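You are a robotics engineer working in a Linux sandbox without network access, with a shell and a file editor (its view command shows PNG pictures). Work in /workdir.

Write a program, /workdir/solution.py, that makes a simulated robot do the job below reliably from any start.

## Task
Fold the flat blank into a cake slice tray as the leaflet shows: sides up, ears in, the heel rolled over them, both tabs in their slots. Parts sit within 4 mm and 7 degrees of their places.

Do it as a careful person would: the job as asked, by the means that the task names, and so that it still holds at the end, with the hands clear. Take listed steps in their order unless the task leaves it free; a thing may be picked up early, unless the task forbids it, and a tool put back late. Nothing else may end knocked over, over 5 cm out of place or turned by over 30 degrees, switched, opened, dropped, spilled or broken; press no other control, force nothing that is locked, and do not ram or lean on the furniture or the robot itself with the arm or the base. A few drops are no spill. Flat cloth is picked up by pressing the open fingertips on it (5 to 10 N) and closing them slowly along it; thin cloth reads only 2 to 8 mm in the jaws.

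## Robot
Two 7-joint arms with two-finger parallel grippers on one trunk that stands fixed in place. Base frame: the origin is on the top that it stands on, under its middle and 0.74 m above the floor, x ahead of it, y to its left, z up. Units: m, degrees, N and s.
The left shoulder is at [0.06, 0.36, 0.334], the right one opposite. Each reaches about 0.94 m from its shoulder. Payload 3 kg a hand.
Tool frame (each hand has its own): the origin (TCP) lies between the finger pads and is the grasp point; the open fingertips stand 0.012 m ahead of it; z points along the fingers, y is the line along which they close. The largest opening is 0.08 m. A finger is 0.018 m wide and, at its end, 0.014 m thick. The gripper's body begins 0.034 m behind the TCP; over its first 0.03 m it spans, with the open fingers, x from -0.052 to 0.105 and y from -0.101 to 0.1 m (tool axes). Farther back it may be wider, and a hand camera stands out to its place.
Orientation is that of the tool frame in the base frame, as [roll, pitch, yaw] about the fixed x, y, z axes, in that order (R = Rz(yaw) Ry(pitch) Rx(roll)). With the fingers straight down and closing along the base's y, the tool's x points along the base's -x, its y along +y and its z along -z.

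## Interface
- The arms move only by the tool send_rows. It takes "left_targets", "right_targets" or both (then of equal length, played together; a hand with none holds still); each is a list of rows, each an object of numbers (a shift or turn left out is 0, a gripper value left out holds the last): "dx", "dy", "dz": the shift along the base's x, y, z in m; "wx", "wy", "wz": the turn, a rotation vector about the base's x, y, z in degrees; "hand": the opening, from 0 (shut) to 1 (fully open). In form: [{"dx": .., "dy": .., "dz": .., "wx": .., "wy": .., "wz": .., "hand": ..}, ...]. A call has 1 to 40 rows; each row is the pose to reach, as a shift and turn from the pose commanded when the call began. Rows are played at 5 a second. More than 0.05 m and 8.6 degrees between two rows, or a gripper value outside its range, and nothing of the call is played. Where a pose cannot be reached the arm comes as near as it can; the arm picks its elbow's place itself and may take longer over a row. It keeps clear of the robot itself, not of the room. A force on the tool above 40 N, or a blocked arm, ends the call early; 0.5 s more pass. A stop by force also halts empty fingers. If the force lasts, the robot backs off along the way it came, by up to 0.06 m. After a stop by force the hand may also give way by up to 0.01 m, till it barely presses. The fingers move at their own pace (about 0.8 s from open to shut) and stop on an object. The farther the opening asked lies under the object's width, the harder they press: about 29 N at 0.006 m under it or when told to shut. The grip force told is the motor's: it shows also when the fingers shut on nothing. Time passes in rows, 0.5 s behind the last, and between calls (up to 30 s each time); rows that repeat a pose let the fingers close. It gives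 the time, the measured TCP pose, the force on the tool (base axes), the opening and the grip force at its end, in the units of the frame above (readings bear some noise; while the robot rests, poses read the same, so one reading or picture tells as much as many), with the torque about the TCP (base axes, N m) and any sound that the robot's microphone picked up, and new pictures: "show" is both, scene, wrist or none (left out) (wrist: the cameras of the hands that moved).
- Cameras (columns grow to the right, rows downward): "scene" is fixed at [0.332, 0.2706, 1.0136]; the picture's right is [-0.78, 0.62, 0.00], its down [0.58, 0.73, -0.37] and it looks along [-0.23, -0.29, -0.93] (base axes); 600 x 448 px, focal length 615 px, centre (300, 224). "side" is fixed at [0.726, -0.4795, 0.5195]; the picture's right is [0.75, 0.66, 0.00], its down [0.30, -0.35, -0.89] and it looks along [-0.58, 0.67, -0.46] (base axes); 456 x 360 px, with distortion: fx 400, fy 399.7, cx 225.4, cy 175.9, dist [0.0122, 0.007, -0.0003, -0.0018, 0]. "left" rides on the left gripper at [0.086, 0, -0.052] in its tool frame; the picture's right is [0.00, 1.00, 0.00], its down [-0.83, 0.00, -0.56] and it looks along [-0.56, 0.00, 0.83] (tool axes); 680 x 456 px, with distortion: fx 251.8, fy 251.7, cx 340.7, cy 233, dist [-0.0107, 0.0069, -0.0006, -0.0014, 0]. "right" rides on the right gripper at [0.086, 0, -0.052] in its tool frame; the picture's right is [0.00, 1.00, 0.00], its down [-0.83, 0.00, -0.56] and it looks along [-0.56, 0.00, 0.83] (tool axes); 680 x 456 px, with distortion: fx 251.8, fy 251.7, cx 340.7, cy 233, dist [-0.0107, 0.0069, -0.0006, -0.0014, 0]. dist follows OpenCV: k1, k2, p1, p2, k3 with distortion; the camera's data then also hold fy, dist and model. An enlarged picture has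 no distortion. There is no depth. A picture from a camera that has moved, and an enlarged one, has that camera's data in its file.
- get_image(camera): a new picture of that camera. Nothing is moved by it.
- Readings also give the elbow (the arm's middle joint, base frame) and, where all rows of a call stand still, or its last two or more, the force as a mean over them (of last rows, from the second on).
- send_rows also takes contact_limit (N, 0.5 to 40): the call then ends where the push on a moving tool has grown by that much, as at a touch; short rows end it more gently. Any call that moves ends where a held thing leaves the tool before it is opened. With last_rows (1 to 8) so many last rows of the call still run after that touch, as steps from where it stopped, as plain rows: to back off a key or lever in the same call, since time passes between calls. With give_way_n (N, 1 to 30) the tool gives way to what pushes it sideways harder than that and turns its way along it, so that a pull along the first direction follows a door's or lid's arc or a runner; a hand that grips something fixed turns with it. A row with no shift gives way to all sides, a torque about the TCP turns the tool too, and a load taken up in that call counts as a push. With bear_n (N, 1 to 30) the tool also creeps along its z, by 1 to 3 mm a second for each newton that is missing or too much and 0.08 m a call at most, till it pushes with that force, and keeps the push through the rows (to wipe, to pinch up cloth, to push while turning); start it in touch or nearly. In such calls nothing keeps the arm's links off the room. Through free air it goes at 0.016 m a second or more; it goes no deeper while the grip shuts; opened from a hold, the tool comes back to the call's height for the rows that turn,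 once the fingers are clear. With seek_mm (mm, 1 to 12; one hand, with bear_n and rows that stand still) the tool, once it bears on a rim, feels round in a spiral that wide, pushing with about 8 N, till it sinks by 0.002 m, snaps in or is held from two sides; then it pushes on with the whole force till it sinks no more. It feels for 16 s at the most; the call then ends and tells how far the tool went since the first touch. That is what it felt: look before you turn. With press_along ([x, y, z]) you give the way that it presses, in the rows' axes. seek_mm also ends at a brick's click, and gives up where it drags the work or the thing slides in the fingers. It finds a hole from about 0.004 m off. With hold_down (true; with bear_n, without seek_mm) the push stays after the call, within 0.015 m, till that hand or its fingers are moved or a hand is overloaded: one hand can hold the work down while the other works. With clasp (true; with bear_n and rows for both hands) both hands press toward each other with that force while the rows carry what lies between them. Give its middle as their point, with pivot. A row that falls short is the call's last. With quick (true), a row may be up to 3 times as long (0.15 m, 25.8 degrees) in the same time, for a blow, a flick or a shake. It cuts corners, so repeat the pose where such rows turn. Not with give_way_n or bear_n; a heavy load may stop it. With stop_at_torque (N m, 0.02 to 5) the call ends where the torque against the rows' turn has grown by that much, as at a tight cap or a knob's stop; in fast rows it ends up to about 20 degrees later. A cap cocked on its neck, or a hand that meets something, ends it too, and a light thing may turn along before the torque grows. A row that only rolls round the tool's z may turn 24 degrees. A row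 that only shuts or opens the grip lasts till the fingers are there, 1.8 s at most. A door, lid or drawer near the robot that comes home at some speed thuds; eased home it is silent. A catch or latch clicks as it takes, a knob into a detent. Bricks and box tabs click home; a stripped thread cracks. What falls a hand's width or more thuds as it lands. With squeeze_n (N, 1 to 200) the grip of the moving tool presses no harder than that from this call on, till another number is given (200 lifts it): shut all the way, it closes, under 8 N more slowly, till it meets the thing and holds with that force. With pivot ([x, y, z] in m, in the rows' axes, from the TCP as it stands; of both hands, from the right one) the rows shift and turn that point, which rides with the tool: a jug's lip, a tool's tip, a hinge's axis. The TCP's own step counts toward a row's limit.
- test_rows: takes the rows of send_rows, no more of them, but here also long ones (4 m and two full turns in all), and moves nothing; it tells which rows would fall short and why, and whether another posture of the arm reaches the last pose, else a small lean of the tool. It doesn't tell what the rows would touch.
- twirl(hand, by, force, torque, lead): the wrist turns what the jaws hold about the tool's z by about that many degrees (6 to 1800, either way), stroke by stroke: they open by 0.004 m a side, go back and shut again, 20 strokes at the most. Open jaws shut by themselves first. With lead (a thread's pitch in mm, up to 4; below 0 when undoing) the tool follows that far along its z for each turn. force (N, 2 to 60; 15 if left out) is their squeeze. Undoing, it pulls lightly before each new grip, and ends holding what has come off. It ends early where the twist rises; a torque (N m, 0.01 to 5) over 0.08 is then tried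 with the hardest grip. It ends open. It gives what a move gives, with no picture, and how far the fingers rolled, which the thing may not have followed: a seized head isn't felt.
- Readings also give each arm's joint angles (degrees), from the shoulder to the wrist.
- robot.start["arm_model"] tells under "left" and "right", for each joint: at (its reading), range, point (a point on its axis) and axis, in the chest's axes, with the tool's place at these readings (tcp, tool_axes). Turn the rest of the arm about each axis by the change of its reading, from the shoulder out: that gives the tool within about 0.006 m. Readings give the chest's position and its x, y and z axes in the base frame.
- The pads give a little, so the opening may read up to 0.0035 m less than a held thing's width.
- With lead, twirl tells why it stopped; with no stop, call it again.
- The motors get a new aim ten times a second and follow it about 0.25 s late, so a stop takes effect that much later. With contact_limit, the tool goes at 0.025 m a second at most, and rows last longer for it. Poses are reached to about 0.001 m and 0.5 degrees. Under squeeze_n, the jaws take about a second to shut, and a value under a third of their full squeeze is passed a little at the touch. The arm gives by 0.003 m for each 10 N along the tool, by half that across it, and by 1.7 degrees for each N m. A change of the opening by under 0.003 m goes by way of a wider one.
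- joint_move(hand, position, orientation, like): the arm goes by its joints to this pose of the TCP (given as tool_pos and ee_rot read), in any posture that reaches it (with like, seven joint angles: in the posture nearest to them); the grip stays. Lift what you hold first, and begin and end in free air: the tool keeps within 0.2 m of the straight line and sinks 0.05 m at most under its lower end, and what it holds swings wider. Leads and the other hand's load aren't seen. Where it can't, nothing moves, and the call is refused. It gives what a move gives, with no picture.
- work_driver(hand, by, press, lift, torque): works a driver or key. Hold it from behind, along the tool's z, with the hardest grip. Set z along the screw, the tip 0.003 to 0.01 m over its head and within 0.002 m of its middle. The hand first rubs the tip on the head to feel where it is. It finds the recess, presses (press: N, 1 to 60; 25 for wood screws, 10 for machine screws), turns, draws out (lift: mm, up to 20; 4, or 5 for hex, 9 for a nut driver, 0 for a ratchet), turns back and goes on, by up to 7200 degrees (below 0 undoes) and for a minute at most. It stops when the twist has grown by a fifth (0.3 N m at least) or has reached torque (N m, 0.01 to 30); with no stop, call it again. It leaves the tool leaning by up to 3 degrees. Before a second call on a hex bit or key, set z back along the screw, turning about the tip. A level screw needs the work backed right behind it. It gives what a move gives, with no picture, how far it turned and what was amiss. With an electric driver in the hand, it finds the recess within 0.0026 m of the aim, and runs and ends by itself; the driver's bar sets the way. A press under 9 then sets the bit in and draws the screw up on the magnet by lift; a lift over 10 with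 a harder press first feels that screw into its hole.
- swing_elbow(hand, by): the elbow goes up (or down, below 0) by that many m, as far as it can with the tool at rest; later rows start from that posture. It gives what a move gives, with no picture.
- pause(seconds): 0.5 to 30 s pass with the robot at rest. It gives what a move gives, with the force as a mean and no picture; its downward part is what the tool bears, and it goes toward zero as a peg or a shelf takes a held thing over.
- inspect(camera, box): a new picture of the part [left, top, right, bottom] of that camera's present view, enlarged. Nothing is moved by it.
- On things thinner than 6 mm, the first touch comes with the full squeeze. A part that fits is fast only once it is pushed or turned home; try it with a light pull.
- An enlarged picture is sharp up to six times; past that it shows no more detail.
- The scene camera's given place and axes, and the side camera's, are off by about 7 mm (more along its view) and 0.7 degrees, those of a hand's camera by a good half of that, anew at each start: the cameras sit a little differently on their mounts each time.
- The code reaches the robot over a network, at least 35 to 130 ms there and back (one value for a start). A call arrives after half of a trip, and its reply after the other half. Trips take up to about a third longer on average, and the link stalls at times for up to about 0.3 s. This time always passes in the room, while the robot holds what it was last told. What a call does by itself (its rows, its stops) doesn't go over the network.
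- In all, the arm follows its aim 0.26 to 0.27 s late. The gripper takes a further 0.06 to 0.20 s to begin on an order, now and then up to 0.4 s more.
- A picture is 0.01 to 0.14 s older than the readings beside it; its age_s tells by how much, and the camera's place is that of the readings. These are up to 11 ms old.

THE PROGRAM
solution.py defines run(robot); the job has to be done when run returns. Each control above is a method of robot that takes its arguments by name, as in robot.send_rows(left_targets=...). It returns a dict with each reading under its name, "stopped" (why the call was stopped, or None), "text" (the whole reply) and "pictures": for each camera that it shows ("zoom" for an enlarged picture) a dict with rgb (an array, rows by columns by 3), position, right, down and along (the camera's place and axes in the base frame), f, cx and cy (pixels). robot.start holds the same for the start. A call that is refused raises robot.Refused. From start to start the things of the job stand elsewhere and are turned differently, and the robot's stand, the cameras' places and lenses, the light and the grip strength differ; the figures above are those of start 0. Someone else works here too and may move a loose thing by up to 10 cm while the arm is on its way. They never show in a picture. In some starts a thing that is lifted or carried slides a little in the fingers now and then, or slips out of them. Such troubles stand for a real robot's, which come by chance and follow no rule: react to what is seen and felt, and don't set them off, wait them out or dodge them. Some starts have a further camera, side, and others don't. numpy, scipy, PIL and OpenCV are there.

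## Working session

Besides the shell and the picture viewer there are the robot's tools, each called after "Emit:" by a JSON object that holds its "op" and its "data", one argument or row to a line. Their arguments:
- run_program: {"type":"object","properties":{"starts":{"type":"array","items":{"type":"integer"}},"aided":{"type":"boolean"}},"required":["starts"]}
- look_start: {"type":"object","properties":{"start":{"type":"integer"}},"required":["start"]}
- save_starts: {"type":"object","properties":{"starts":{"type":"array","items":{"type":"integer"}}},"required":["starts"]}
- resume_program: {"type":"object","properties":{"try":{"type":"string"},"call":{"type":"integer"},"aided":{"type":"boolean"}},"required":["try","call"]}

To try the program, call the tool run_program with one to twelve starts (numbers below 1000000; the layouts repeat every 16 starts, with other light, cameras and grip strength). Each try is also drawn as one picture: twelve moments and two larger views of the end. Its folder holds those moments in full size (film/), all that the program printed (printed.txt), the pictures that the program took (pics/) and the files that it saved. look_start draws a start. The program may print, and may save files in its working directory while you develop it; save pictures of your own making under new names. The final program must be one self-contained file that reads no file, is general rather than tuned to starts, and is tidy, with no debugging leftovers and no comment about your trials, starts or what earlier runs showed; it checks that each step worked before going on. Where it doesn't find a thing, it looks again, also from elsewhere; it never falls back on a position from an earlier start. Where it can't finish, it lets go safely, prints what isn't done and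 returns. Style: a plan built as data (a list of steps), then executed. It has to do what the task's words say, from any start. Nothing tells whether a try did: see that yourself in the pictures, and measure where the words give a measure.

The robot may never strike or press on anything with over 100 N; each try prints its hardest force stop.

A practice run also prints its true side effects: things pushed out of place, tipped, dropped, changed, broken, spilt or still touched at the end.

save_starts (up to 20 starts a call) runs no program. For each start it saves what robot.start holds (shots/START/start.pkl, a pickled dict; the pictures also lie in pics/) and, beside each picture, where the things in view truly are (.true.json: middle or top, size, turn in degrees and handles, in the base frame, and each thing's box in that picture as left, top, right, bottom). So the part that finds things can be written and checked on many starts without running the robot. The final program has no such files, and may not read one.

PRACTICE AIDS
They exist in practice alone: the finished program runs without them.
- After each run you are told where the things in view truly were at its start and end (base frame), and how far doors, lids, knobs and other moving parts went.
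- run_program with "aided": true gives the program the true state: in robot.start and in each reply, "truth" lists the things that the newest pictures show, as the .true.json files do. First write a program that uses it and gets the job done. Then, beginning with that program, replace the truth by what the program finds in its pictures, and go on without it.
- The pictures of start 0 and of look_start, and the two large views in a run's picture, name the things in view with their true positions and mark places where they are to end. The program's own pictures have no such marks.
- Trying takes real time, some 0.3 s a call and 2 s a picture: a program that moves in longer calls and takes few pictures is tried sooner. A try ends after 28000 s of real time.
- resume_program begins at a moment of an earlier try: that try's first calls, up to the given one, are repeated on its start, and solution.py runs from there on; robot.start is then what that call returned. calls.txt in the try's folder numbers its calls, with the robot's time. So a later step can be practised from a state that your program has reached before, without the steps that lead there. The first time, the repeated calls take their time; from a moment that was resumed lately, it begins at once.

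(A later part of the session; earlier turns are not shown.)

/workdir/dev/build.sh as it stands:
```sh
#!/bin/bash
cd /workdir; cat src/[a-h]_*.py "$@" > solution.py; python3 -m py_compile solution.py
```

```bash
cd /workdir; sed -n 1,320p src/h_job.py
```

```text
# ---------------------------------------------------------------- the job

PLACE = [.01, .01, 4]                               # how far the card's place may be off before a look
SIDES, EARS, FLAP_FOLDS = slice(0, 2), slice(2, 4), slice(4, 7)
NO_FOLD = slice(0, 0), ()
KNOWN = 1e-3                                        # the doubt of a fold that has not been touched
CLEAR = .75                                         # the score of a sight that leaves no doubt
TABS = 2
SPRUNG = 57                                         # the angle that a creased side springs back to
CURLED = 70                                         # a flap that is bent more than this slips from under the knuckle
FLAP_SHAPES = ((0, 0, 0), (0, 14, 6), (10, 30, 7), (19, 47, 7), (32, 43, 8), (44, 50, 8), (48, 60, 25), (44, 50, 58),
               (18, 55, 40), (90, 90, 90))


class Job:
    def __init__(self, robot):
        self.rig = Rig(robot)
        self.room = Room(self.rig.arms)
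        self.card = Card([.2, 0, 0])
        self.loose = np.full(7, KNOWN)              # how far each fold may be off before a look
        self.at_work = NO_FOLD                      # the folds that are being made, and the angles that they may be left at
        self.gripping = None                        # the hand that pinches the sides at the tip
        self.setup = None
        self.rolling = ROLL_HEEL                    # the way on from where the heel wall has been raised
        self.clearest = .55                         # the score that a sight of the leaflet has to beat

    # ------------------------------------------------------------ moving the arms

    def postures(self):
        return {hand: self.rig.joints(hand) for hand in HANDS}

    def travel(self, hand, q):
        self.let_go(hand)
        self.rig.travel(self.room, self.card, hand, q)

    def send(self, hand, q):
        """Takes an arm to a posture; the other arm is parked first if there is no way past it."""
        try:
            self.travel(hand, q)
        except NoWay:
            self.travel(OTHER[hand], self.rig.arms[OTHER[hand]].parked)
            self.travel(hand, q)

    def park(self, hand):
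        self.send(hand, self.rig.arms[hand].parked)

    def make_room(self, hand, track):
        other = OTHER[hand]
        if apart(self.rig.arms[hand].spheres(track), self.rig.arms[other].spheres(self.rig.joints(other))).min() < .035:
            self.park(other)

    def take_up(self, hand, track):
        """Takes the arm to the first posture of a track; the other arm makes room for the whole track if it has to."""
        self.let_go(hand)
        self.make_room(hand, track)
        self.send(hand, track[0])

    def overlook(self, hand, height, earlier):
        """Takes a hand to where its camera sees the whole card, and notes that pose, which is unlike the earlier ones."""
        middle, now = moved(self.card.frame, Roads.MIDDLE[None])[0], self.rig.joints(hand)
        ahead, aside, bearing = grid(np.arange(-.03, .19, .035), np.arange(-.16, .17, .04), np.arange(0, 360, 30)).T
        frames = flat(0 * bearing + middle[0], middle[1], bearing) @ flat(ahead, aside, 0)
        owner, track, ease = tracks(self.room, hand, frames, [fingers(0, 0, height, 0)])
        if not len(owner):
            raise Trouble(f'the {hand} hand cannot get over the card')
        on_the_way = self.room.clear(self.rig.arms[hand].spheres(np.linspace(now, track[:, 0], 6)[1:]), hand).min(axis=0)
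        value = 2 * ease + np.clip(on_the_way, -.01, .05) - .004 * np.abs(track[:, 0] - now) @ [1, 1, 1, 1, 1, 1, .2]
        value -= (.05 if earlier else .15) * np.hypot(ahead - .03, aside)[owner]
        for T in earlier:
            value += 1.5e-4 * np.minimum(np.abs((bearing[owner] - yaw_of(T) + 180) % 360 - 180), 90)
            value += .12 * np.minimum(np.linalg.norm((frames[owner] - T)[:, :2, 3], axis=1), .16)
        self.take_up(hand, track[value.argmax()])
        earlier.append(self.rig.pose(hand))

    # ------------------------------------------------------------ looking

    def fixed_views(self):
        return [self.rig.view(camera) for camera in self.rig.mounts if camera not in HANDS]

    def measure(self, views, place=None, widely=False):
        """Fits the card to the views, widely also from other angles of the folds at work, and takes the best that they bear out.

        The first view is that of the hand that works next; the others may shift a little to agree with it.
        """
        best, (which, others) = (0,), self.at_work
        for angles in (None, *others) if widely else (None,):
            card, loose = Card(self.card.state[:3] if place is None else place, self.card.folds), self.loose.copy()
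            if angles is not None:
                card.folds[which], loose[which] = angles, 12
            seen = views[:1] + [view.adrift() for view in views[1:]]
            card, doubt, length, patches = fit(seen, card, np.r_[PLACE, loose], [view.mount for view in seen[1:]], (.001, .15))
            astray = stray(seen, card)
            value = patches * (1 - 10 * astray) + 10 * (angles is None)
            if value > best[0] and length > .1 and max(doubt[:3] / [.0015, .0015, .6]) < 1 and astray < .05:
                best = value, card, np.minimum(loose, np.maximum(doubt[3:] * 4, 2))
        if len(best) > 1:
            self.card, self.loose = best[1:]
        return len(best) > 1

    def seek(self, views):
        place, score = find_card(views, self.card)
        if score > .45:
            self.card.state[:3] = place
        return score > .45

    def sight(self, views, widely):
        """Measures the card where it is believed to be, else nearby, else wherever one of the views shows it."""
        if self.measure(views, widely=widely) or self.measure(views[:1], widely=True):
            return True
        return any(self.measure([view], find_card([view], self.card, nearby)[0], True)
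                   for nearby in (True, False) for view in views)

    def look(self, *hands, widely=False):
        if not self.sight([self.rig.view(hand) for hand in hands], widely):
            raise Trouble('the card is not where it was')

    def look_around(self):
        """Finds the card wherever it lies: with the hands where they are, then with the fixed cameras and from elsewhere."""
        views, earlier = [self.rig.view(hand) for hand in HANDS], []
        for eye in HANDS * 2:
            if self.sight(views, True):
                return
            self.park(OTHER[eye])
            self.seek(self.fixed_views())
            self.overlook(eye, .19, earlier)
            views = [self.rig.view(eye)]
        if not self.sight(views, True):
            raise Trouble('the card is not to be seen')

    def watch_leaflet(self, views, least=0):
        """Notes where the leaflet stands; once that is known, only a clearer sight counts, nearby but at least so far off."""
        leaflet, score = find_leaflet(views)
        if score > self.clearest and (self.room.leaflet is None or least <= distance(leaflet, self.room.leaflet)[0] < .13):
            half, depth = Room.LEAFLET[:2]
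            self.room.leaflet, self.clearest = leaflet, min(score, CLEAR)
            self.room.note_on_table(moved(leaflet, np.array([[depth, half, 0], [depth, -half, 0]])))
        return self.room.leaflet is not None

    def scout(self):
        """Looks beside the arms: where the green top lies bare, they may go farther out. True if that gains room."""
        before = list(self.room.sides)
        for i, hand in enumerate(HANDS):
            self.park(hand)
            band = grid(np.arange(.26, .5, .01), np.arange(Room.SIDE, Room.WIDE + .03, .01) * (1, -1)[i], [0])
            if np.mean(self.rig.view(hand).green_at(band) > .8) > .97:
                self.room.sides[i] = Room.WIDE
        return self.room.sides != before

    def survey(self):
        """Finds the leaflet and the blank, from the fixed cameras and, failing that, from high over the table."""
        rig = self.rig
        for hand in HANDS:
            if rig.pose(hand)[2, 3] > HIGH + .05:
                rig.lift(hand, .32)
        views = self.fixed_views()
        for lookout in [(hand, facing) for facing in (180, 0) for hand in HANDS] + [None]:
            if self.watch_leaflet(views) & self.seek(views) or lookout is None:
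                break
            hand, facing = lookout
            self.park(OTHER[hand])
            _, track, ease = tracks(self.room, hand, flat(*grid([.2, .26], [-.06, 0, .06], [facing]).T), [fingers(0, 0, .31, 0)])
            self.take_up(hand, track[(ease - .002 * np.abs(track[:, 0] - rig.joints(hand)).sum(axis=1)).argmax()])
            views = self.fixed_views() + [rig.view(hand)]
        if not self.seek(views):
            raise Trouble('the blank is not to be seen')
        if self.room.leaflet is None:
            raise Trouble('the leaflet is not to be seen, so the arms cannot keep clear of it')

    def calibrate(self):
        """Looks at the flat blank from three sides with each hand, and so finds how all the cameras really sit."""
        rig, views = self.rig, []
        for hand in HANDS:
            earlier = []
            for height in (.19, .12, .15):
                self.overlook(hand, height, earlier)
                views.append(rig.view(hand))
                if len(views) == 1:
                    self.seek(views)
        self.seek(views)
        fixed = self.fixed_views()
        mounts = list(rig.mounts.values())
        for mount in mounts:
            mount[:] = 0
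        self.card = fit(views + fixed, self.card, np.r_[PLACE, self.loose], mounts, (.004, .4), (20, 12, 7, 3, 2, 2))[0]
        if max(stray([view], self.card) for view in views) > .03:
            self.survey()
            raise Trouble('the blank did not lie still')
        self.watch_leaflet(views + fixed)
        self.clearest = CLEAR                       # from here on the arms hide parts of it
        self.room.note_on_table(moved(self.card.frame, self.card.dots()[:, :3]))

    # ------------------------------------------------------------ moving the card

    def pinch(self, hand):
        self.rig.jaws(hand, 0, squeeze_n=11)
        self.expect(SIDES, 90, 3)
        if not .009 < self.rig.gap(hand) < .026:
            raise Trouble(f'the sides are not between the fingers (gap {self.rig.gap(hand):.3f} m)')

    def enter(self, hand):
        """Takes the open fingers astride the tip, from the hover over the entry, or anew if the card has slid in them."""
        rig = self.rig
        off = np.linalg.inv(self.card.frame @ TIP_GRIP) @ rig.pose(hand)
        if self.gripping == hand and np.any(np.abs([*off[:2, 3], yaw_of(off)]) > [.0045, .006, 5]):
            self.let_go(hand)
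            self.look(hand, OTHER[hand])
        if self.gripping == hand:
            return False
        rig.go(hand, *self.card.frame @ TIP_WAY.poses[:2], gap=OPEN)
        self.gripping = hand
        rig.go(hand, self.card.frame @ TIP_GRIP, step=.008)
        return True

    def grip(self, hand):
        """Pinches the sides upright at the tip."""
        if self.enter(hand):
            self.pinch(hand)

    def pin(self, force):
        """Lays the tip hand on the top edges of the sides and presses; what it bears by friction alone would fade."""
        for _ in range(8):
            self.rig.press(self.gripping, force)
            if self.rig.pose(self.gripping)[2, 3] < RESTING + TIP:
                return
            self.rig.call('pause', seconds=1.5)
        raise Trouble('the tip hand does not come to rest on the sides')

    def let_go(self, hand):
        """Takes a hand off the card. The sides spring out against the open fingers, so these back off the tip first."""
        rig = self.rig
        if self.setup and hand == self.setup.heel and self.setup.ways is HEEL_WAYS:
            if .003 < rig.gap(hand) < .015:
                rig.jaws(hand, .03, squeeze_n=200)
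            rig.lift(hand, HIGH)
            if rig.clicks < TABS and self.card.folds[4] > SPRUNG:
                self.expect(FLAP_FOLDS, .6 * self.card.folds[FLAP_FOLDS] - 7, 12)
        if self.gripping == hand:
            rig.unload(hand)
            rig.jaws(hand, OPEN, squeeze_n=200)
            if rig.clicks < TABS:
                self.expect(SIDES, SPRUNG, 15)
                if self.card.folds[EARS].min() > 95:
                    self.expect(EARS, 88, 10)
            rig.lift(hand, .0195)
            rig.toward(hand, rig.pose(hand) @ np.linalg.inv(TIP_GRIP) @ TIP_ENTRY)
            self.gripping = None
        rig.lift(hand)

    def reach(self, hand, q, way, frames, approach):
        """How far along the frames the arm can take the card from each posture q, and leave it: track, frames passed, ease."""
        poses, n = np.array([*approach, *frames @ way.poses[-1]]), len(approach)
        leaving = frames[:, None] @ np.array(dense(way.poses, .02)[-2::-1])
        roomy = self.room.off_leaflet(placed(leaving, HAND)).min(axis=1) > .008
        for track, ease in zip(*follow(self.room, hand, q, np.broadcast_to(poses, (len(q), *poses.shape)))):
            passed = np.flatnonzero(roomy & (ease[n:] > 0))
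            passed = passed[follow(self.room, hand, track[n + passed], leaving[passed])[1][:, -1] > 0]
            if passed.any():
                yield track[:n + passed[-1] + 1], frames[:passed[-1] + 1], ease[n + passed[-1]]

    def leg(self, frames, ways):
        """The hand and the handle that best take the card on along the frames: hand, way, track, frames passed; or None."""
        best = None
        for hand, way in itertools.product(HANDS, ways):
            arm, now, approach = self.rig.arms[hand], self.rig.joints(hand), frames[0] @ np.array(dense(way.poses, .04)[:-1])
            q = np.r_[arm.postures(approach[:1])[1], arm.solve(now[None], approach[0], 12)[0]]
            within = np.cumprod([distance(T, frames[0])[1] < way.swing for T in frames]).sum()
            for track, passed, ease in self.reach(hand, q, way, frames[:within], approach):
                value = (1 - way.flaw) * len(passed) / len(frames) + 15 * ease - .02 * np.abs(track[0] - now).sum()
                if not best or value > best[0]:
                    best = value, hand, way, track, passed
        return best and best[1:]

    def slide(self, hand, frames, **options):
        """Moves the hand that has hold of the card, so that the card goes through the frames."""
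        grasp = np.linalg.inv(self.card.frame) @ self.rig.pose(hand)
        try:
            self.rig.go(hand, *frames[1:] @ grasp, **options)
        finally:
            self.card.put(self.rig.pose(hand) @ np.linalg.inv(grasp))

    def drag(self, hand, way, frames):
        """Presses the open fingers on a flat panel and slides the card through the frames."""
        rig = self.rig
        rig.go(hand, *(self.card.frame @ shifted(way.poses[-1], z * Z) for z in (.03, .002)), gap=OPEN)
        rig.press(hand, 9)
        with suppress(Stopped):
            self.slide(hand, frames, step=.004, turn=2)
        rig.lift(hand)
        self.look(hand)

    def carry(self, hand, frames):
        """Slides the tray through the frames by its tip; if it slides in the fingers, they let go and look."""
        self.rig.unload(hand)
        gap = self.rig.gap(hand)
        self.slide(hand, frames, step=.012, turn=3, carrying=True)
        if abs(self.rig.gap(hand) - gap) > .002:
            self.let_go(hand)
            self.look(hand)

    def move_on(self, routes, handles):
        """Takes the card some way along the first route that it can go, by the hand that holds it or else by the best handle."""
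        rig, spare = self.rig, ON_FLOOR if self.card.folds[2:].max() < 13 else []
        for ways, frames in itertools.product((handles, spare), routes):
            hand = self.gripping
            for track, passed, _ in self.reach(hand, rig.joints(hand)[None], TIP_WAY, frames, []) if hand else ():
                self.make_room(hand, track)
                if self.gripping:
                    self.carry(hand, passed)
                return
            leg = self.leg(frames, ways)
            if leg:
                break
        else:
            raise Trouble('no hand can move the card from where it lies')
        hand, way, track, frames = leg
        self.let_go(OTHER[hand])
        self.make_room(hand, track)
        if self.gripping or np.abs(track[0] - rig.joints(hand)).max() > .3:
```

```bash
cd /workdir; sed -n 320,620p src/h_job.py
```

```text
        if self.gripping or np.abs(track[0] - rig.joints(hand)).max() > .3:
            self.take_up(hand, track)
        self.look(hand)
        if distance(self.card.frame, frames[0])[0] > .01:
            return
        if way is TIP_WAY:
            self.grip(hand)
            self.carry(hand, frames)
        else:
            self.drag(hand, way, frames)

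    def handles(self):
        """The ways in which a hand can take hold of the card, folded as it is."""
        (left, right), flap = self.card.folds[SIDES], self.card.folds[FLAP_FOLDS].sum()
        usable = [([TIP_WAY], min(left, right) > 45), (ON_FLAP, flap < 13), (ON_CREASE, max(left, right) < 10),
                  (ON_SIDE[1], left < 10), (ON_SIDE[-1], right < 10)]
        return [way for ways, there in usable if there for way in ways]

    def best_place(self, ways, following, roads):
        """The best setup that the card can be brought to; where that is cramped, the hands look for more room first."""
        frames, costs = np.r_[self.card.frame[None], roads.frames], np.r_[0, .003 + .012 * roads.costs(self.card.frame)[0]]
        goal = best_setup(self.room, self.card, ways, following, frames, costs, self.postures())
        if (not goal or goal.ease < .006) and self.scout():
            goal = best_setup(self.room, self.card, ways, following, frames, costs, self.postures())
        return goal

    def bring(self, ways, following):
        """Moves the card to a place where both hands can work along these ways, and gives the setup there."""
        def here():
            frames = self.card.frame[None]
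            return best_setup(self.room, self.card, ways, following, frames, np.zeros(1), self.postures(), self.gripping)

        setup, handles = here(), self.handles()
        if setup and setup.merit >= (.012 if following else .007):
            return setup
        roads = Roads(self.room, self.card, [way.poses[-1] for way in handles])
        goal = self.best_place(ways, following, roads)
        setup = here()
        for near in np.linspace(.002, .018, 40) if goal else ():
            if setup and (setup.merit > goal.merit - .003 or roads.way_length(self.card.frame, goal.frame) < near):
                break
            self.move_on(roads.routes(self.card.frame, goal.frame), handles)
            setup = here()
        if not setup:
            raise Trouble('the card does not get to a place where both hands can work')
        return setup

    def arrange(self, ways, following):
        """Has the card and both arms ready for these ways; a tip hand that is already in its place keeps its grip."""
        self.watch_leaflet(self.fixed_views(), .02)
        setup = self.bring(ways, following)
        keeps = np.array_equal(setup.postures[setup.tip], self.rig.joints(setup.tip))
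        self.let_go(setup.heel)
        if keeps:
            self.travel(setup.heel, setup.postures[setup.heel])
        else:
            self.take_up(setup.tip, setup.postures[setup.tip][None])
            self.send(setup.heel, setup.postures[setup.heel])
            self.travel(setup.tip, setup.postures[setup.tip])
        self.look(setup.heel, setup.tip)
        if max(np.divide(distance(self.card.frame, setup.frame), [.012, 6])) > 1:
            raise Trouble('the card is not where the hands expect it')
        self.setup = setup

    # ------------------------------------------------------------ folding

    def expect(self, which, angles, loose):
        self.card.folds[which], self.loose[which] = angles, loose

    def take_stations(self, ways, following=None):
        """Has both hands ready for these ways, the heel hand hovering, and the card freshly measured."""
        if not self.setup or self.setup.ways is not ways:
            self.arrange(ways, following)
        return self.setup.tip, self.setup.heel, self.setup.facing

    def hover(self):
        """Takes the heel hand up and back to where its way begins, and measures the card."""
        setup, start = self.setup, self.card.frame @ self.setup.way.poses[0]
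        self.rig.lift(setup.heel, start[2, 3] - TIP)
        self.rig.go(setup.heel, start)
        self.look(setup.heel, setup.tip, widely=True)

    def pick_up_edge(self, hand, crease, facing, width, radius):
        """Lifts a flat panel by the friction of a finger's back on its edge, far enough to stay up a little."""
        rig, inward = self.rig, crease[:3, 0]
        start = crease @ knuckle(facing, -width - .005, .075)
        rig.go(hand, start, gap=0)
        rig.skim(hand, start)
        rig.touch(hand, inward, 4.5, .012)
        for first, last, lean in ((0, 26, 0), (26, 54, 33)):
            t, here = np.radians(np.linspace(first, last, 23)), rig.pose(hand)
            arc = radius * (np.outer(np.cos(t[0]) - np.cos(t), inward) + np.outer(np.sin(t) - np.sin(t[0]), Z))
            way = inward * np.cos(np.radians(lean)) - Z * np.sin(np.radians(lean))
            rig.play(hand, [shifted(here, d) for d in arc[1:]], bear_n=4.5, press_along=way.tolist())
        rig.nudge(hand, -inward * .012 + Z * .004, step=.004)
        rig.go(hand, crease @ knuckle(facing, -width - .008, .05), step=.008)

    def fold_side(self, k):
        """Creases a side past upright, so that it stays up."""
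        rig, i = self.rig, (1 - k) // 2
        tip, heel, _ = self.take_stations(SIDE_WAYS[k], SIDE_WAYS[-1] if k == 1 else None)
        self.at_work = i, (0, 20, 40, SPRUNG)
        over, hold = self.card.frame @ self.setup.way.poses
        rig.go(heel, over, shifted(hold, .002 * Z), gap=OPEN)
        rig.press(heel, 24)
        rig.go(tip, self.card.frame @ side_crease(k) @ knuckle(90 * k, -WALL - .005, HOVER), gap=0)
        self.look(tip, heel)
        for _ in range(3):
            if distance(self.card.frame @ self.setup.way.poses[-1], hold)[0] > .008:
                raise Trouble('the blank has moved')
            if self.card.folds[i] < 14:
                self.expect(i, 18, 15)
                self.pick_up_edge(tip, self.card.frame @ side_crease(k), 90 * k, WALL, WALL)
                self.look(tip, heel, widely=True)
        if self.card.folds[i] < 14:
            raise Trouble('the side did not come up')
        crease, t = self.card.frame @ side_crease(k), np.radians(np.linspace(self.card.folds[i], 70, 8))
        edge = WALL * np.c_[-np.cos(t), np.sin(t)]
        under_edge = edge - np.c_[np.full(8, .001), np.linspace(min(.013, edge[0, 1] - .003), .008, 8)]
        way = np.r_[under_edge, [[0, .047], [.012, .045], [.02, .042]]]
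        rig.go(tip, crease @ knuckle(90 * k, way[0, 0] - .005, way[0, 1]), step=.01)
        self.expect(i, 40, 25)
        rig.go(tip, *(crease @ knuckle(90 * k, u, z) for u, z in way), step=.003)
        rig.go(tip, *(crease @ knuckle(90 * k, u, z) for u, z in ((0, .047), (-.045, .05), (-.05, HOVER))), step=.01)
        self.expect(i, SPRUNG, 15)
        self.hover()
        if self.card.folds[i] < 45:
            raise Trouble('the side does not stay up')
        self.at_work = NO_FOLD

    def fold_ear(self, k):
        """With the sides held upright, turns an ear in till it nearly lies on its side, so that it stays across the heel."""
        rig, i = self.rig, 2 + (1 - k) // 2
        tip, heel, facing = self.take_stations(EARS_WAYS, HEEL_WAYS)
        self.at_work = i, (0, 30, 60, 90)
        self.grip(tip)
        self.pin(20)
        self.look(heel, tip)
        sweep = [self.card.frame @ T for T in ear_sweep(k, facing, np.arange(-15, 172, 6))]
        rig.go(heel, raised(sweep[0], .08), sweep[0], gap=OPEN)
        self.expect(i, 50, 40)
        rig.go(heel, *sweep[1:], *sweep[-3:14:-2])
        self.expect(i, 90, 10)
        self.hover()
        if self.card.folds[i] < 80:
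            raise Trouble('the ear does not stay in')
        self.at_work = NO_FOLD

    def raise_heel(self):
        """Swings the flap up over the ears; the sides lean out meanwhile, or the ears would bar the heel wall."""
        rig = self.rig
        tip, heel, facing = self.take_stations(HEEL_WAYS)
        self.at_work = FLAP_FOLDS, FLAP_SHAPES
        if self.enter(tip) and self.card.folds[4] < 8:
            self.pinch(tip)
        rig.unload(tip)
        rig.jaws(tip, .044)
        rig.nudge(tip, .003 * Z)                    # the least friction on their top edges would keep the sides upright
        self.expect(SIDES, 68, 10)
        rig.press(tip, 15)
        self.look(heel, tip, widely=self.card.folds[FLAP_FOLDS].sum() > 13)
        for _ in range(3):
            if self.card.folds[FLAP_FOLDS].sum() < 13:
                self.expect(FLAP_FOLDS, (0, 12, 6), (2, 10, 4))
                self.pick_up_edge(heel, self.card.frame @ pose(TAB * Y), facing, FLAP, .065)
                self.look(heel, tip, widely=True)
        if self.card.folds[FLAP_FOLDS].sum() < 13:
            raise Trouble('the flap did not come up')
        if self.card.folds[SIDES].max() > 80:
            raise Trouble('the sides do not lean out')
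        angle, curl = self.card.folds[4], self.card.folds[5:].sum()
        if curl < CURLED:
            raising, self.rolling = RAISE_HEEL, ROLL_HEEL
            rig.go(heel, *(self.card.frame @ knuckle(facing, -.13, z, v=TAB) for z in (.05, .007)), gap=0, step=.015)
        else:
            raising, self.rolling = catch_heel(angle), ROLL_CURLED
            rig.go(heel, self.card.frame @ knuckle(facing, *raising[0]), gap=OPEN, step=.015)
        self.expect(FLAP_FOLDS, np.maximum(self.card.folds[FLAP_FOLDS], (25, 35, 8)), (25, 20, 8))
        rig.trace(heel, self.card.frame, facing, raising)
        self.expect(FLAP_FOLDS, np.maximum(self.card.folds[FLAP_FOLDS], (65, 76 * (curl < CURLED), 19)), (8, 8, 5))
        rig.nudge(tip, .013 * Z)
        self.pinch(tip)
        rig.jaws(tip, rig.gap(tip) + .0033)         # sides that lean in at all would bar the inner wall
        self.pin(18)
        self.expect(slice(0, 4), (88, 88, 106, 106), 3)
        self.look(heel, tip, widely=True)
        if self.card.folds[4] < 50:
            raise Trouble('the heel wall has not come up')

    def roll_heel(self):
        """Folds the inner wall down over the ears, and ends with the fingers astride the heel."""
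        rig, heel, facing = self.rig, self.setup.heel, self.setup.facing
        rig.go(heel, self.card.frame @ knuckle(facing, *self.rolling[0]), step=.003)
        rig.trace(heel, self.card.frame, facing, self.rolling)
        self.expect(FLAP_FOLDS, (90, 104, 57), (2, 5, 8))

    def push_down(self):
        """Pushes the heel hand down, a little at a time, till the tabs have clicked home or it bears enough."""
        rig, heel = self.rig, self.setup.heel
        for _ in range(12):
            if rig.clicks < TABS and rig.force(heel)[2] < 24:
                rig.nudge(heel, -.0012 * Z, jolts=1)
        rig.unload(heel)

    def set_tabs(self):
        """Pinches the inner wall flat and pushes it down till both tabs click.

        On their way in the tabs ride on the floor, so the wall has to rise a little: the hand rocks it up.
        """
        rig, heel, facing = self.rig, self.setup.heel, self.setup.facing
        rocking = [self.card.frame @ heel_pinch(facing, lean) for lean in (-3, -3, -3, -1.5, 0, 1.5, 3, 4, 2, 0, -1.5, -3)]
        rig.go(heel, self.card.frame @ heel_pinch(facing, -3, .004), step=.01)
        for squeeze in (16, 16, 16, 22, 30):
            if rig.clicks < TABS:
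                rig.play(heel, rocking, 0, jolts=1, squeeze_n=squeeze)
                if .003 < rig.gap(heel) < .0075:
                    rig.jaws(heel, .0047, squeeze_n=200)        # a light pinch, in which the walls can slide
                    self.push_down()
        if not .003 < rig.gap(heel) < .009:
            raise Trouble(f'the inner wall does not lie against the heel wall (gap {rig.gap(heel):.4f} m)')
        rig.jaws(heel, .03, squeeze_n=200)
        self.expect(FLAP_FOLDS, 90, 4)
        if rig.clicks < TABS:
            rig.lift(heel, .075)
            rig.go(heel, *(self.card.frame @ fingers(.0025, 0, WALL + z, facing) for z in (.012, .006)), gap=0)
            self.push_down()
        if rig.clicks < TABS:
            raise Trouble('the tabs do not click')
        self.expect(slice(0, 7), FOLDED, 4)

    def release(self):
        for hand in sorted(HANDS, key=lambda hand: hand == self.gripping):
            self.let_go(hand)
        for hand in HANDS:
            self.rig.lift(hand, HIGH)
        self.look_around()

    def verify(self):
        sprung = [name for name, short in zip(FOLDS, FOLDED - self.card.folds) if short > 12]
        if sprung:
            raise Trouble('sprung open: ' + ', '.join(sprung))

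    def retire(self):
        for hand in HANDS:
            self.park(hand)

    def recover(self, trouble):
        """After trouble: both hands off the card, and the card measured anew."""
        if isinstance(trouble, Trouble) and trouble.balked:
            arm = self.rig.arms[trouble.balked[0]]
            arm.balked = np.vstack([arm.balked, trouble.balked[1]])
        self.withdraw()
        self.setup = None
        if self.room.leaflet is not None:
            self.look_around()

    def withdraw(self):
        for hand in sorted(HANDS, key=lambda hand: hand == self.gripping):
            try:
                self.let_go(hand)
            except Trouble as trouble:
                print('letting go:', trouble)


# What is done, by which method with which arguments, and how many steps to go back after trouble.
PLAN = [('find the blank and the leaflet', Job.survey, (), 0),
        ('measure the blank and the cameras', Job.calibrate, (), 0),
        ('fold the left side up', Job.fold_side, (1,), 0),
        ('fold the right side up', Job.fold_side, (-1,), 0),
        ('turn the left ear in', Job.fold_ear, (1,), 0),
        ('turn the right ear in', Job.fold_ear, (-1,), 0),
        ('raise the heel wall', Job.raise_heel, (), 0),
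        ('roll the heel over the ears', Job.roll_heel, (), 1),
        ('press the tabs into their slots', Job.set_tabs, (), 2),
        ('take the hands off', Job.release, (), 0),
        ('see that the tray holds', Job.verify, (), 4),
        ('put the arms away', Job.retire, (), 0)]
ATTEMPTS = 5


def run(robot):
    job, troubles, at, last = Job(robot), [0] * len(PLAN), 0, None
    while at < len(PLAN):
        name, step, arguments, back = PLAN[at]
        try:
            if last:
                job.recover(last)
            step(job, *arguments)
            at, last = at + 1, None
        except Exception as trouble:
            print(f'{name}: {trouble}')
            troubles[at] += 1
            if troubles[at] == ATTEMPTS:
                break
            at, last = at - back, trouble
    else:
        print('the tray is folded')
        return
    job.withdraw()
    print('not done:', '; '.join(entry[0] for entry in PLAN[at:]))
```

```bash
sleep 200; tail -n +25 /tmp/s1.txt; tail -n +21 /tmp/s2.txt; grep -i -E "trouble|Traceback|Error" /tmp/s1.txt /tmp/s2.txt; ps aux | grep sim.py | grep -v grep | wc -l
```

```text
6 L ease 18 merit 10 [  0.27   -0.228 104.932] left -90 | l8:15/15 t 80
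6 R ease 20 merit 15 [  0.27   -0.228 104.932] left -90 |  t 0
6 ears ease 11 merit 0 [ 0.245 -0.106 60.005] left -90 | l0:11/11 t 41
6 heel ease 10 merit -1 [ 0.34 -0.09 90.  ] left 90 |  t 52
13 L ease 17 merit 10 [   0.29     0.21  -108.663] right 90 | r8:16/16 r8:5/5 r8:2/2 r8:2/2 r8:2/2 t 72
13 R ease 17 merit 12 [   0.29     0.21  -108.663] right 90 |  t 0
13 ears ease 20 merit 5 [ 0.301  0.097 49.993] left -90 | r0:13/16 r2:9/16 r2:9/16 r2:10/10 r2:6/6 r0:2/2 t 42
13 heel ease 20 merit 11 [ 0.301  0.097 49.993] left -90 |  t 0
14 L ease 9 merit 1 [  0.235  -0.266 120.627] left -90 | l8:15/16 l6:7/9 l7:6/6 l7:2/2 t 31
14 R ease 17 merit 9 [  0.209  -0.17  110.203] left -90 | r10:11/11 l1:2/2 l1:2/2 t 16
14 ears ease 8 merit -5 [ 0.175 -0.07  80.002] left 90 | l2:9/9 r0:3/3 t 18
14 heel ease 10 merit -3 [  0.26   -0.09  -74.161] right 90 | r2:9/16 l7:7/16 l7:6/16 l7:5/16 l2:9/14 l5:7/7 t 23
2
```

```bash
cd /workdir; sleep 100; tail -n +29 /tmp/s1.txt; tail -n +29 /tmp/s2.txt; grep -i -E "trouble|Traceback|Error" /tmp/s1.txt /tmp/s2.txt; pkill -f dev/sim.py; dev/build.sh; tar czf dev/keep/src_089.tgz src; cp solution.py dev/keep/solution_089.py; wc -l solution.py; grep -n -E "truth|open\(|dbg|import os|pickle" solution.py; md5sum solution.py
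```

```text
7 L ease 20 merit 11 [   0.29     0.21  -108.547] right 90 | r8:13/13 r8:4/4 r8:2/2 r8:2/2 t 100
7 R ease 16 merit 11 [   0.29     0.21  -108.547] right 90 |  t 0
7 ears ease 11 merit 9 [ 0.326  0.074 45.145] left -90 | r0:9/16 r2:9/16 r2:9/16 r2:10/14 r2:11/11 r2:4/4 t 63
15 L ease 17 merit 9 [ 0.206 -0.163 66.043] left -90 | l16:11/11 t 39
15 R ease 17 merit 12 [ 0.206 -0.163 66.043] left -90 |  t 0
15 ears ease 10 merit -8 [ 0.205 -0.066 60.001] left -90 | l0:7/7 t 20
15 heel ease 10 merit -3 [  0.23   -0.131 -70.   ] right 90 |  t 20
1698 solution.py
d42f0a2c8cff660a7300fb9d9e1eff50  solution.py
```

Emit:
{"op": "run_program", "data": {
  "starts": [1012,1013,1014,1015,1016,1017,1018,1019,1020,1021,1022,1023],
  "aided": false
}}

```text
start 1012: the program ran to its end; ended at 537 s after 272 calls; force stops 0; side effects: none; picture: runs/089_start1012/film.png
truly, at the start (base frame, m): cake slice blank middle [0.187, -0.039, 0.001], turned -61.0 degrees; leaflet middle [0.478, -0.11, 0.133], turned -87.0 degrees; cake slice blank right ear middle [0.144, -0.166, 0.001], turned to -0.0 degrees (shut 107.0, open 0.0); cake slice blank right side middle [0.223, -0.085, 0.001], turned to -0.0 degrees (shut 90.0, open 0.0)
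truly, at the end (base frame, m): cake slice blank middle [0.353, 0.141, 0.001], turned -39.0 degrees
truly, parts that move: cake slice blank right ear turns from 107 (shut) to 0 (open) degrees: -0 at the start, -0 to 107.2 on the way, 106.9 at the end; cake slice blank right side turns from 90 (shut) to 0 (open) degrees: -0 at the start, -0 to 117.6 on the way, 87.7 at the end; cake slice blank left side turns from 90 (shut) to 0 (open) degrees: -0 at the start, -0 to 119.8 on the way, 88.3 at the end; cake slice blank heel wall turns from 90 (shut) to 0 (open) degrees: -0 at the start, -0.1 to 90.9 on the way, 90.1 at the end; cake slice blank left ear turns from 107 (shut) to 0 (open) degrees: -0 at the start, -0 to 107.5 on the way, 106.9 at the end; cake slice blank wall top turns from 90 (shut) to 0 (open) degrees: -0 at the start, -0 to 105.7 on the way, 87.2 at the end; cake slice blank inner wall turns from 90 (shut) to 0 (open) degrees: -0 at the start, -0 to 102.2 on the way, 92.1 at the end
the tray is folded

start 1013: the program ran to its end; ended at 662 s after 337 calls; force stops 0; side effects: none; picture: runs/089_start1013/film.png
truly, at the start (base frame, m): cake slice blank middle [0.139, 0.013, 0.001], turned 2.0 degrees; leaflet middle [0.41, -0.127, 0.133], turned -103.0 degrees
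truly, at the end (base frame, m): cake slice blank middle [0.276, 0.215, 0.001], turned -18.0 degrees
truly, parts that move: cake slice blank right side turns from 90 (shut) to 0 (open) degrees: -0 at the start, -0 to 117.1 on the way, 88 at the end; cake slice blank left side turns from 90 (shut) to 0 (open) degrees: -0 at the start, -0 to 118.6 on the way, 87.9 at the end; cake slice blank heel wall turns from 90 (shut) to 0 (open) degrees: -0 at the start, -0.1 to 90.4 on the way, 90.1 at the end; cake slice blank right ear turns from 107 (shut) to 0 (open) degrees: -0 at the start, -0 to 107 on the way, 106.9 at the end; cake slice blank left ear turns from 107 (shut) to 0 (open) degrees: -0 at the start, -0 to 107 on the way, 106.9 at the end; cake slice blank wall top turns from 90 (shut) to 0 (open) degrees: -0 at the start, -0 to 102.7 on the way, 87 at the end; cake slice blank inner wall turns from 90 (shut) to 0 (open) degrees: -0 at the start, -0 to 106.8 on the way, 92.3 at the end
the tray is folded

start 1014: the program ran to its end; ended at 487 s after 245 calls; force stops 0; side effects: none; picture: runs/089_start1014/film.png
truly, at the start (base frame, m): cake slice blank middle [0.174, 0.033, 0.001], turned -9.0 degrees; leaflet middle [0.513, 0.047, 0.133], turned -90.0 degrees; cake slice blank right side middle [0.232, 0.034, 0.001], turned to -0.0 degrees (shut 90.0, open 0.0)
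truly, at the end (base frame, m): cake slice blank middle [0.337, -0.009, 0.001], turned -1.0 degrees
truly, parts that move: cake slice blank right side turns from 90 (shut) to 0 (open) degrees: -0 at the start, -0 to 115.8 on the way, 88.8 at the end; cake slice blank right ear turns from 107 (shut) to 0 (open) degrees: -0 at the start, -0 to 107 on the way, 106.9 at the end; cake slice blank left side turns from 90 (shut) to 0 (open) degrees: -0 at the start, -0 to 117.7 on the way, 89.8 at the end; cake slice blank heel wall turns from 90 (shut) to 0 (open) degrees: -0 at the start, -0.1 to 90.4 on the way, 89.8 at the end; cake slice blank wall top turns from 90 (shut) to 0 (open) degrees: -0 at the start, -0 to 103.7 on the way, 87.7 at the end; cake slice blank inner wall turns from 90 (shut) to 0 (open) degrees: -0 at the start, -0 to 107.3 on the way, 92.1 at the end; cake slice blank left ear turns from 107 (shut) to 0 (open) degrees: -0 at the start, -0 to 123 on the way, 107 at the end
the tray is folded

start 1015: the program ran to its end; ended at 586 s after 341 calls; force stops 0; side effects: none; picture: runs/089_start1015/film.png
truly, at the start (base frame, m): cake slice blank middle [0.293, -0.001, 0.001], turned -148.0 degrees; leaflet middle [0.514, -0.135, 0.133], turned -88.0 degrees; cake slice blank left ear middle [0.317, 0.13, 0.001], turned to -0.0 degrees (shut 107.0, open 0.0); cake slice blank left side middle [0.347, 0.021, 0.001], turned to -0.0 degrees (shut 90.0, open 0.0); cake slice blank right side middle [0.249, -0.041, 0.001], turned to -0.0 degrees (shut 90.0, open 0.0); cake slice blank heel wall middle [0.23, 0.098, 0.001], turned to -0.0 degrees (shut 90.0, open 0.0); cake slice blank wall top middle [0.212, 0.125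, 0.001], turned to -0.0 degrees (shut 90.0, open 0.0); cake slice blank inner wall middle [0.196, 0.151, 0.001], turned to -0.0 degrees (shut 90.0, open 0.0)
truly, at the end (base frame, m): cake slice blank middle [0.372, 0.14, 0.001], turned -41.0 degrees
truly, parts that move: cake slice blank left ear turns from 107 (shut) to 0 (open) degrees: -0 at the start, -0 to 107.5 on the way, 106.9 at the end; cake slice blank left side turns from 90 (shut) to 0 (open) degrees: -0 at the start, -0 to 118.7 on the way, 87.8 at the end; cake slice blank right side turns from 90 (shut) to 0 (open) degrees: -0 at the start, -0 to 119.1 on the way, 87.7 at the end; cake slice blank heel wall turns from 90 (shut) to 0 (open) degrees: -0 at the start, -0.1 to 91 on the way, 90.2 at the end; cake slice blank wall top turns from 90 (shut) to 0 (open) degrees: -0 at the start, -0 to 106.6 on the way, 87.9 at the end; cake slice blank inner wall turns from 90 (shut) to 0 (open) degrees: -0 at the start, -0 to 108 on the way, 91.4 at the end; cake slice blank right ear turns from 107 (shut) to 0 (open) degrees: -0 at the start, -0 to 107.4 on the way, 106.9 at the end
the tray is folded

start 1016: the program ran to its end; ended at 592 s after 303 calls; force stops 0; side effects: none; picture: runs/089_start1016/film.png
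truly, at the start (base frame, m): cake slice blank middle [0.183, 0.033, 0.001], turned 24.0 degrees; cake slice blank right ear middle [0.306, -0.019, 0.001], turned to -0.0 degrees (shut 107.0, open 0.0); cake slice blank right side middle [0.231, 0.066, 0.001], turned to -0.0 degrees (shut 90.0, open 0.0); cake slice blank inner wall middle [0.257, -0.131, 0.001], turned to -0.0 degrees (shut 90.0, open 0.0)
truly, at the end (base frame, m): cake slice blank middle [0.277, -0.204, 0.001], turned -159.0 degrees
truly, parts that move: cake slice blank right ear turns from 107 (shut) to 0 (open) degrees: -0 at the start, -0 to 106.9 on the way, 106.9 at the end; cake slice blank right side turns from 90 (shut) to 0 (open) degrees: -0 at the start, -0 to 117.1 on the way, 86.8 at the end; cake slice blank inner wall turns from 90 (shut) to 0 (open) degrees: -0 at the start, -0 to 104.7 on the way, 91.9 at the end; cake slice blank left side turns from 90 (shut) to 0 (open) degrees: -0 at the start, -0 to 120.1 on the way, 89 at the end; cake slice blank heel wall turns from 90 (shut) to 0 (open) degrees: -0 at the start, -0.1 to 90.8 on the way, 90.4 at the end; cake slice blank left ear turns from 107 (shut) to 0 (open) degrees: -0 at the start, -0 to 107.6 on the way, 107.1 at the end; cake slice blank wall top turns from 90 (shut) to 0 (open) degrees: -0 at the start, -0 to 102.6 on the way, 87.4 at the end
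the tray is folded

start 1017: the program ran to its end; ended at 460 s after 241 calls; force stops 0; side effects: none; picture: runs/089_start1017/film.png
truly, at the start (base frame, m): cake slice blank middle [0.228, -0.094, 0.001], turned 35.0 degrees; leaflet middle [0.492, -0.094, 0.133], turned -97.0 degrees; cake slice blank right ear middle [0.359, -0.123, 0.001], turned to -0.0 degrees (shut 107.0, open 0.0); cake slice blank inner wall middle [0.331, -0.242, 0.001], turned to -0.0 degrees (shut 90.0, open 0.0); cake slice blank wall top middle [0.314, -0.217, 0.001], turned to -0.0 degrees (shut 90.0, open 0.0); cake slice blank heel wall middle [0.295, -0.19, 0.001], turned to -0.0 degrees (shut 90.0, open 0.0); cake slice blank right side middle [0.27, -0.052, 0.001], turned to -0.0 degrees (shut 90.0, open 0.0); cake slice blank left ear middle [0.21, -0.226, 0.001], turned to -0.0 degrees (shut 107.0, open 0.0)
truly, at the end (base frame, m): cake slice blank middle [0.382, 0.163, 0.001], turned -29.0 degrees
truly, parts that move: cake slice blank right ear turns from 107 (shut) to 0 (open) degrees: -0 at the start, -0 to 107 on the way, 106.9 at the end; cake slice blank inner wall turns from 90 (shut) to 0 (open) degrees: -0 at the start, -0 to 99.8 on the way, 92.7 at the end; cake slice blank wall top turns from 90 (shut) to 0 (open) degrees: -0 at the start, -0 to 102.4 on the way, 87.2 at the end; cake slice blank heel wall turns from 90 (shut) to 0 (open) degrees: -0 at the start, -0.1 to 90.8 on the way, 90.5 at the end; cake slice blank right side turns from 90 (shut) to 0 (open) degrees: -0 at the start, -0 to 118.4 on the way, 86.6 at the end; cake slice blank left ear turns from 107 (shut) to 0 (open) degrees: -0 at the start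, -0 to 107.4 on the way, 107.1 at the end; cake slice blank left side turns from 90 (shut) to 0 (open) degrees: -0 at the start, -0 to 119.6 on the way, 88.8 at the end
the tray is folded

start 1018: the program ran to its end; ended at 602 s after 304 calls; force stops 0; side effects: none; picture: runs/089_start1018/film.png
truly, at the start (base frame, m): cake slice blank middle [0.233, 0.068, 0.001], turned -151.0 degrees; letter k block middle [0.23, 0.58, 0.012], turned 98.0 degrees; cake slice blank left side middle [0.289, 0.086, 0.001], turned to -0.0 degrees (shut 90.0, open 0.0); cake slice blank left ear middle [0.266, 0.197, 0.001], turned to -0.0 degrees (shut 107.0, open 0.0); letter b block middle [0.22, 0.65, 0.012], turned 84.0 degrees
truly, at the end (base frame, m): cake slice blank middle [0.277, 0.204, 0.001], turned -21.0 degrees
truly, parts that move: cake slice blank left side turns from 90 (shut) to 0 (open) degrees: -0 at the start, -0 to 117.5 on the way, 87.5 at the end; cake slice blank left ear turns from 107 (shut) to 0 (open) degrees: -0 at the start, -0 to 107.5 on the way, 106.9 at the end; cake slice blank heel wall turns from 90 (shut) to 0 (open) degrees: -0 at the start, -0.1 to 91.1 on the way, 90.2 at the end; cake slice blank wall top turns from 90 (shut) to 0 (open) degrees: -0 at the start, -0 to 101.9 on the way, 87.6 at the end; cake slice blank inner wall turns from 90 (shut) to 0 (open) degrees: -0 at the start, -0 to 106.8 on the way, 91.7 at the end; cake slice blank right side turns from 90 (shut) to 0 (open) degrees: -0 at the start, -0 to 118.2 on the way, 87.6 at the end; cake slice blank right ear turns from 107 (shut) to 0 (open) degrees: -0 at the start, -0 to 107.5 on the way, 106.9 at the end
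the tray is folded

start 1019: the program ran to its end; ended at 576 s after 285 calls; force stops 0; side effects: none; picture: runs/089_start1019/film.png
truly, at the start (base frame, m): cake slice blank middle [0.197, 0.027, 0.001], turned -52.0 degrees; leaflet middle [0.476, -0.068, 0.133], turned -90.0 degrees
truly, at the end (base frame, m): cake slice blank middle [0.301, 0.151, 0.001], turned 0.0 degrees
truly, parts that move: cake slice blank right side turns from 90 (shut) to 0 (open) degrees: -0 at the start, -0 to 118.1 on the way, 88.1 at the end; cake slice blank left side turns from 90 (shut) to 0 (open) degrees: -0 at the start, -0 to 117.1 on the way, 87.5 at the end; cake slice blank right ear turns from 107 (shut) to 0 (open) degrees: -0 at the start, -0 to 124.6 on the way, 106.9 at the end; cake slice blank heel wall turns from 90 (shut) to 0 (open) degrees: -0 at the start, -0.1 to 90.9 on the way, 90.2 at the end; cake slice blank left ear turns from 107 (shut) to 0 (open) degrees: -0 at the start, -0 to 107.2 on the way, 106.9 at the end; cake slice blank wall top turns from 90 (shut) to 0 (open) degrees: -0 at the start, -0 to 105.5 on the way, 87.3 at the end; cake slice blank inner wall turns from 90 (shut) to 0 (open) degrees: -0 at the start, -0 to 106.9 on the way, 92.6 at the end
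the tray is folded

start 1020: the program ran to its end; ended at 498 s after 253 calls; force stops 0; side effects: none; picture: runs/089_start1020/film.png
truly, at the start (base frame, m): cake slice blank middle [0.219, 0.007, 0.001], turned -61.0 degrees; leaflet middle [0.525, -0.005, 0.133], turned -90.0 degrees; cake slice blank left side middle [0.2, 0.062, 0.001], turned to -0.0 degrees (shut 90.0, open 0.0)
truly, at the end (base frame, m): cake slice blank middle [0.318, -0.033, 0.001], turned 20.0 degrees
truly, parts that move: cake slice blank left side turns from 90 (shut) to 0 (open) degrees: -0 at the start, -0 to 117.4 on the way, 88.8 at the end; cake slice blank right side turns from 90 (shut) to 0 (open) degrees: -0 at the start, -0 to 116 on the way, 87.4 at the end; cake slice blank right ear turns from 107 (shut) to 0 (open) degrees: -0 at the start, -0 to 107 on the way, 106.9 at the end; cake slice blank heel wall turns from 90 (shut) to 0 (open) degrees: -0 at the start, -0.1 to 90.7 on the way, 90.3 at the end; cake slice blank left ear turns from 107 (shut) to 0 (open) degrees: -0 at the start, -0 to 107.5 on the way, 107 at the end; cake slice blank wall top turns from 90 (shut) to 0 (open) degrees: -0 at the start, -0 to 104.9 on the way, 87.2 at the end; cake slice blank inner wall turns from 90 (shut) to 0 (open) degrees: -0 at the start, -0 to 103.6 on the way, 92.5 at the end
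the tray is folded

start 1021: the program ran to its end; ended at 557 s after 280 calls; force stops 0; side effects: none; picture: runs/089_start1021/film.png
truly, at the start (base frame, m): cake slice blank middle [0.249, -0.129, 0.001], turned 172.0 degrees; leaflet middle [0.484, -0.117, 0.133], turned -89.0 degrees; letter e block middle [0.16, -0.56, 0.012], turned -80.0 degrees; leaflet middle [0.489, -0.81, 0.133], turned -90.0 degrees; cake slice blank left ear middle [0.352, -0.044, 0.001], turned to -0.0 degrees (shut 107.0, open 0.0); cake slice blank left side middle [0.304, -0.147, 0.001], turned to -0.0 degrees (shut 90.0, open 0.0); keeper plate middle [0.275, -0.81, 0.017], turned -90.0 degrees
truly, at the end (base frame, m): cake slice blank middle [0.347, 0.136, 0.001], turned -39.0 degrees
truly, parts that move: cake slice blank left ear turns from 107 (shut) to 0 (open) degrees: -0 at the start, -0 to 107.1 on the way, 106.9 at the end; cake slice blank left side turns from 90 (shut) to 0 (open) degrees: -0 at the start, -0 to 119.4 on the way, 87.7 at the end; cake slice blank heel wall turns from 90 (shut) to 0 (open) degrees: -0 at the start, -0.1 to 90.8 on the way, 90.2 at the end; cake slice blank wall top turns from 90 (shut) to 0 (open) degrees: -0 at the start, -0 to 102.3 on the way, 87.3 at the end; cake slice blank right side turns from 90 (shut) to 0 (open) degrees: -0 at the start, -0 to 119.7 on the way, 87.6 at the end; cake slice blank inner wall turns from 90 (shut) to 0 (open) degrees: -0 at the start, -0 to 97.6 on the way, 92.4 at the end; cake slice blank right ear turns from 107 (shut) to 0 (open) degrees: -0 at the start, -0 to 107.1 on the way, 106.9 at the end
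the tray is folded

start 1022: the program ran to its end; ended at 902 s after 455 calls; force stops 2, the hardest at 40 N; side effects: none; picture: runs/089_start1022/film.png
truly, at the start (base frame, m): cake slice blank middle [0.076, -0.194, 0.001], turned 124.0 degrees; leaflet middle [0.409, 0.026, 0.133], turned -81.0 degrees; leaflet middle [0.439, -0.86, 0.133], turned -90.0 degrees; letter e block middle [0.11, -0.61, 0.012], turned -80.0 degrees; cake slice blank inner wall middle [0.225, -0.092, 0.001], turned to -0.0 degrees (shut 90.0, open 0.0); letter y block middle [0.1, -0.54, 0.012], turned 93.0 degrees; cake slice blank wall top middle [0.2, -0.109, 0.001], turned to -0.0 degrees (shut 90.0, open 0.0); cake slice blank left ear middle [0.208, -0.213, 0.001], turned to -0.0 degrees (shut 107.0, open 0.0)
truly, at the end (base frame, m): cake slice blank middle [0.283, -0.211, 0.001], turned -152.0 degrees
truly, parts that move: cake slice blank inner wall turns from 90 (shut) to 0 (open) degrees: -0 at the start, -0.1 to 106 on the way, 92.5 at the end; cake slice blank wall top turns from 90 (shut) to 0 (open) degrees: -0 at the start, -0 to 101.1 on the way, 87.2 at the end; cake slice blank left ear turns from 107 (shut) to 0 (open) degrees: -0 at the start, -0 to 107 on the way, 106.9 at the end; cake slice blank heel wall turns from 90 (shut) to 0 (open) degrees: -0 at the start, -0.1 to 90.4 on the way, 90.1 at the end; cake slice blank right ear turns from 107 (shut) to 0 (open) degrees: -0 at the start, -0 to 107 on the way, 106.9 at the end; cake slice blank left side turns from 90 (shut) to 0 (open) degrees: -0 at the start, -0 to 117.3 on the way, 87.8 at the end; cake slice blank right side turns from 90 (shut) to 0 (open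) degrees: -0 at the start, -0 to 115.9 on the way, 87.9 at the end
fold the left side up: the left hand stopped in row 4 (right hand): the force on the tool passed its limit at 40 N (the readings are from after the stop); the commanded pose is now the measured one
fold the left side up: the left hand stopped in row 31 (right hand): the force on the tool passed its limit at 40 N (the readings are from after the stop); the commanded pose is now the measured one
the tray is folded

start 1023: the program ran to its end; ended at 571 s after 286 calls; force stops 0; side effects: none; picture: runs/089_start1023/film.png
truly, at the start (base frame, m): cake slice blank middle [0.191, 0.053, 0.001], turned -26.0 degrees
truly, at the end (base frame, m): cake slice blank middle [0.256, -0.201, 0.001], turned -158.0 degrees
truly, parts that move: cake slice blank right side turns from 90 (shut) to 0 (open) degrees: -0 at the start, -0 to 116.5 on the way, 87.7 at the end; cake slice blank right ear turns from 107 (shut) to 0 (open) degrees: -0 at the start, -0 to 107.2 on the way, 106.9 at the end; cake slice blank left side turns from 90 (shut) to 0 (open) degrees: -0 at the start, -0 to 118.2 on the way, 87.5 at the end; cake slice blank heel wall turns from 90 (shut) to 0 (open) degrees: -0 at the start, -0.1 to 90.8 on the way, 90.2 at the end; cake slice blank wall top turns from 90 (shut) to 0 (open) degrees: -0 at the start, -0 to 101.7 on the way, 87.6 at the end; cake slice blank inner wall turns from 90 (shut) to 0 (open) degrees: -0 at the start, -0 to 100.6 on the way, 92.5 at the end; cake slice blank left ear turns from 107 (shut) to 0 (open) degrees: -0 at the start, -0 to 107.1 on the way, 106.9 at the end
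the tray is folded
```

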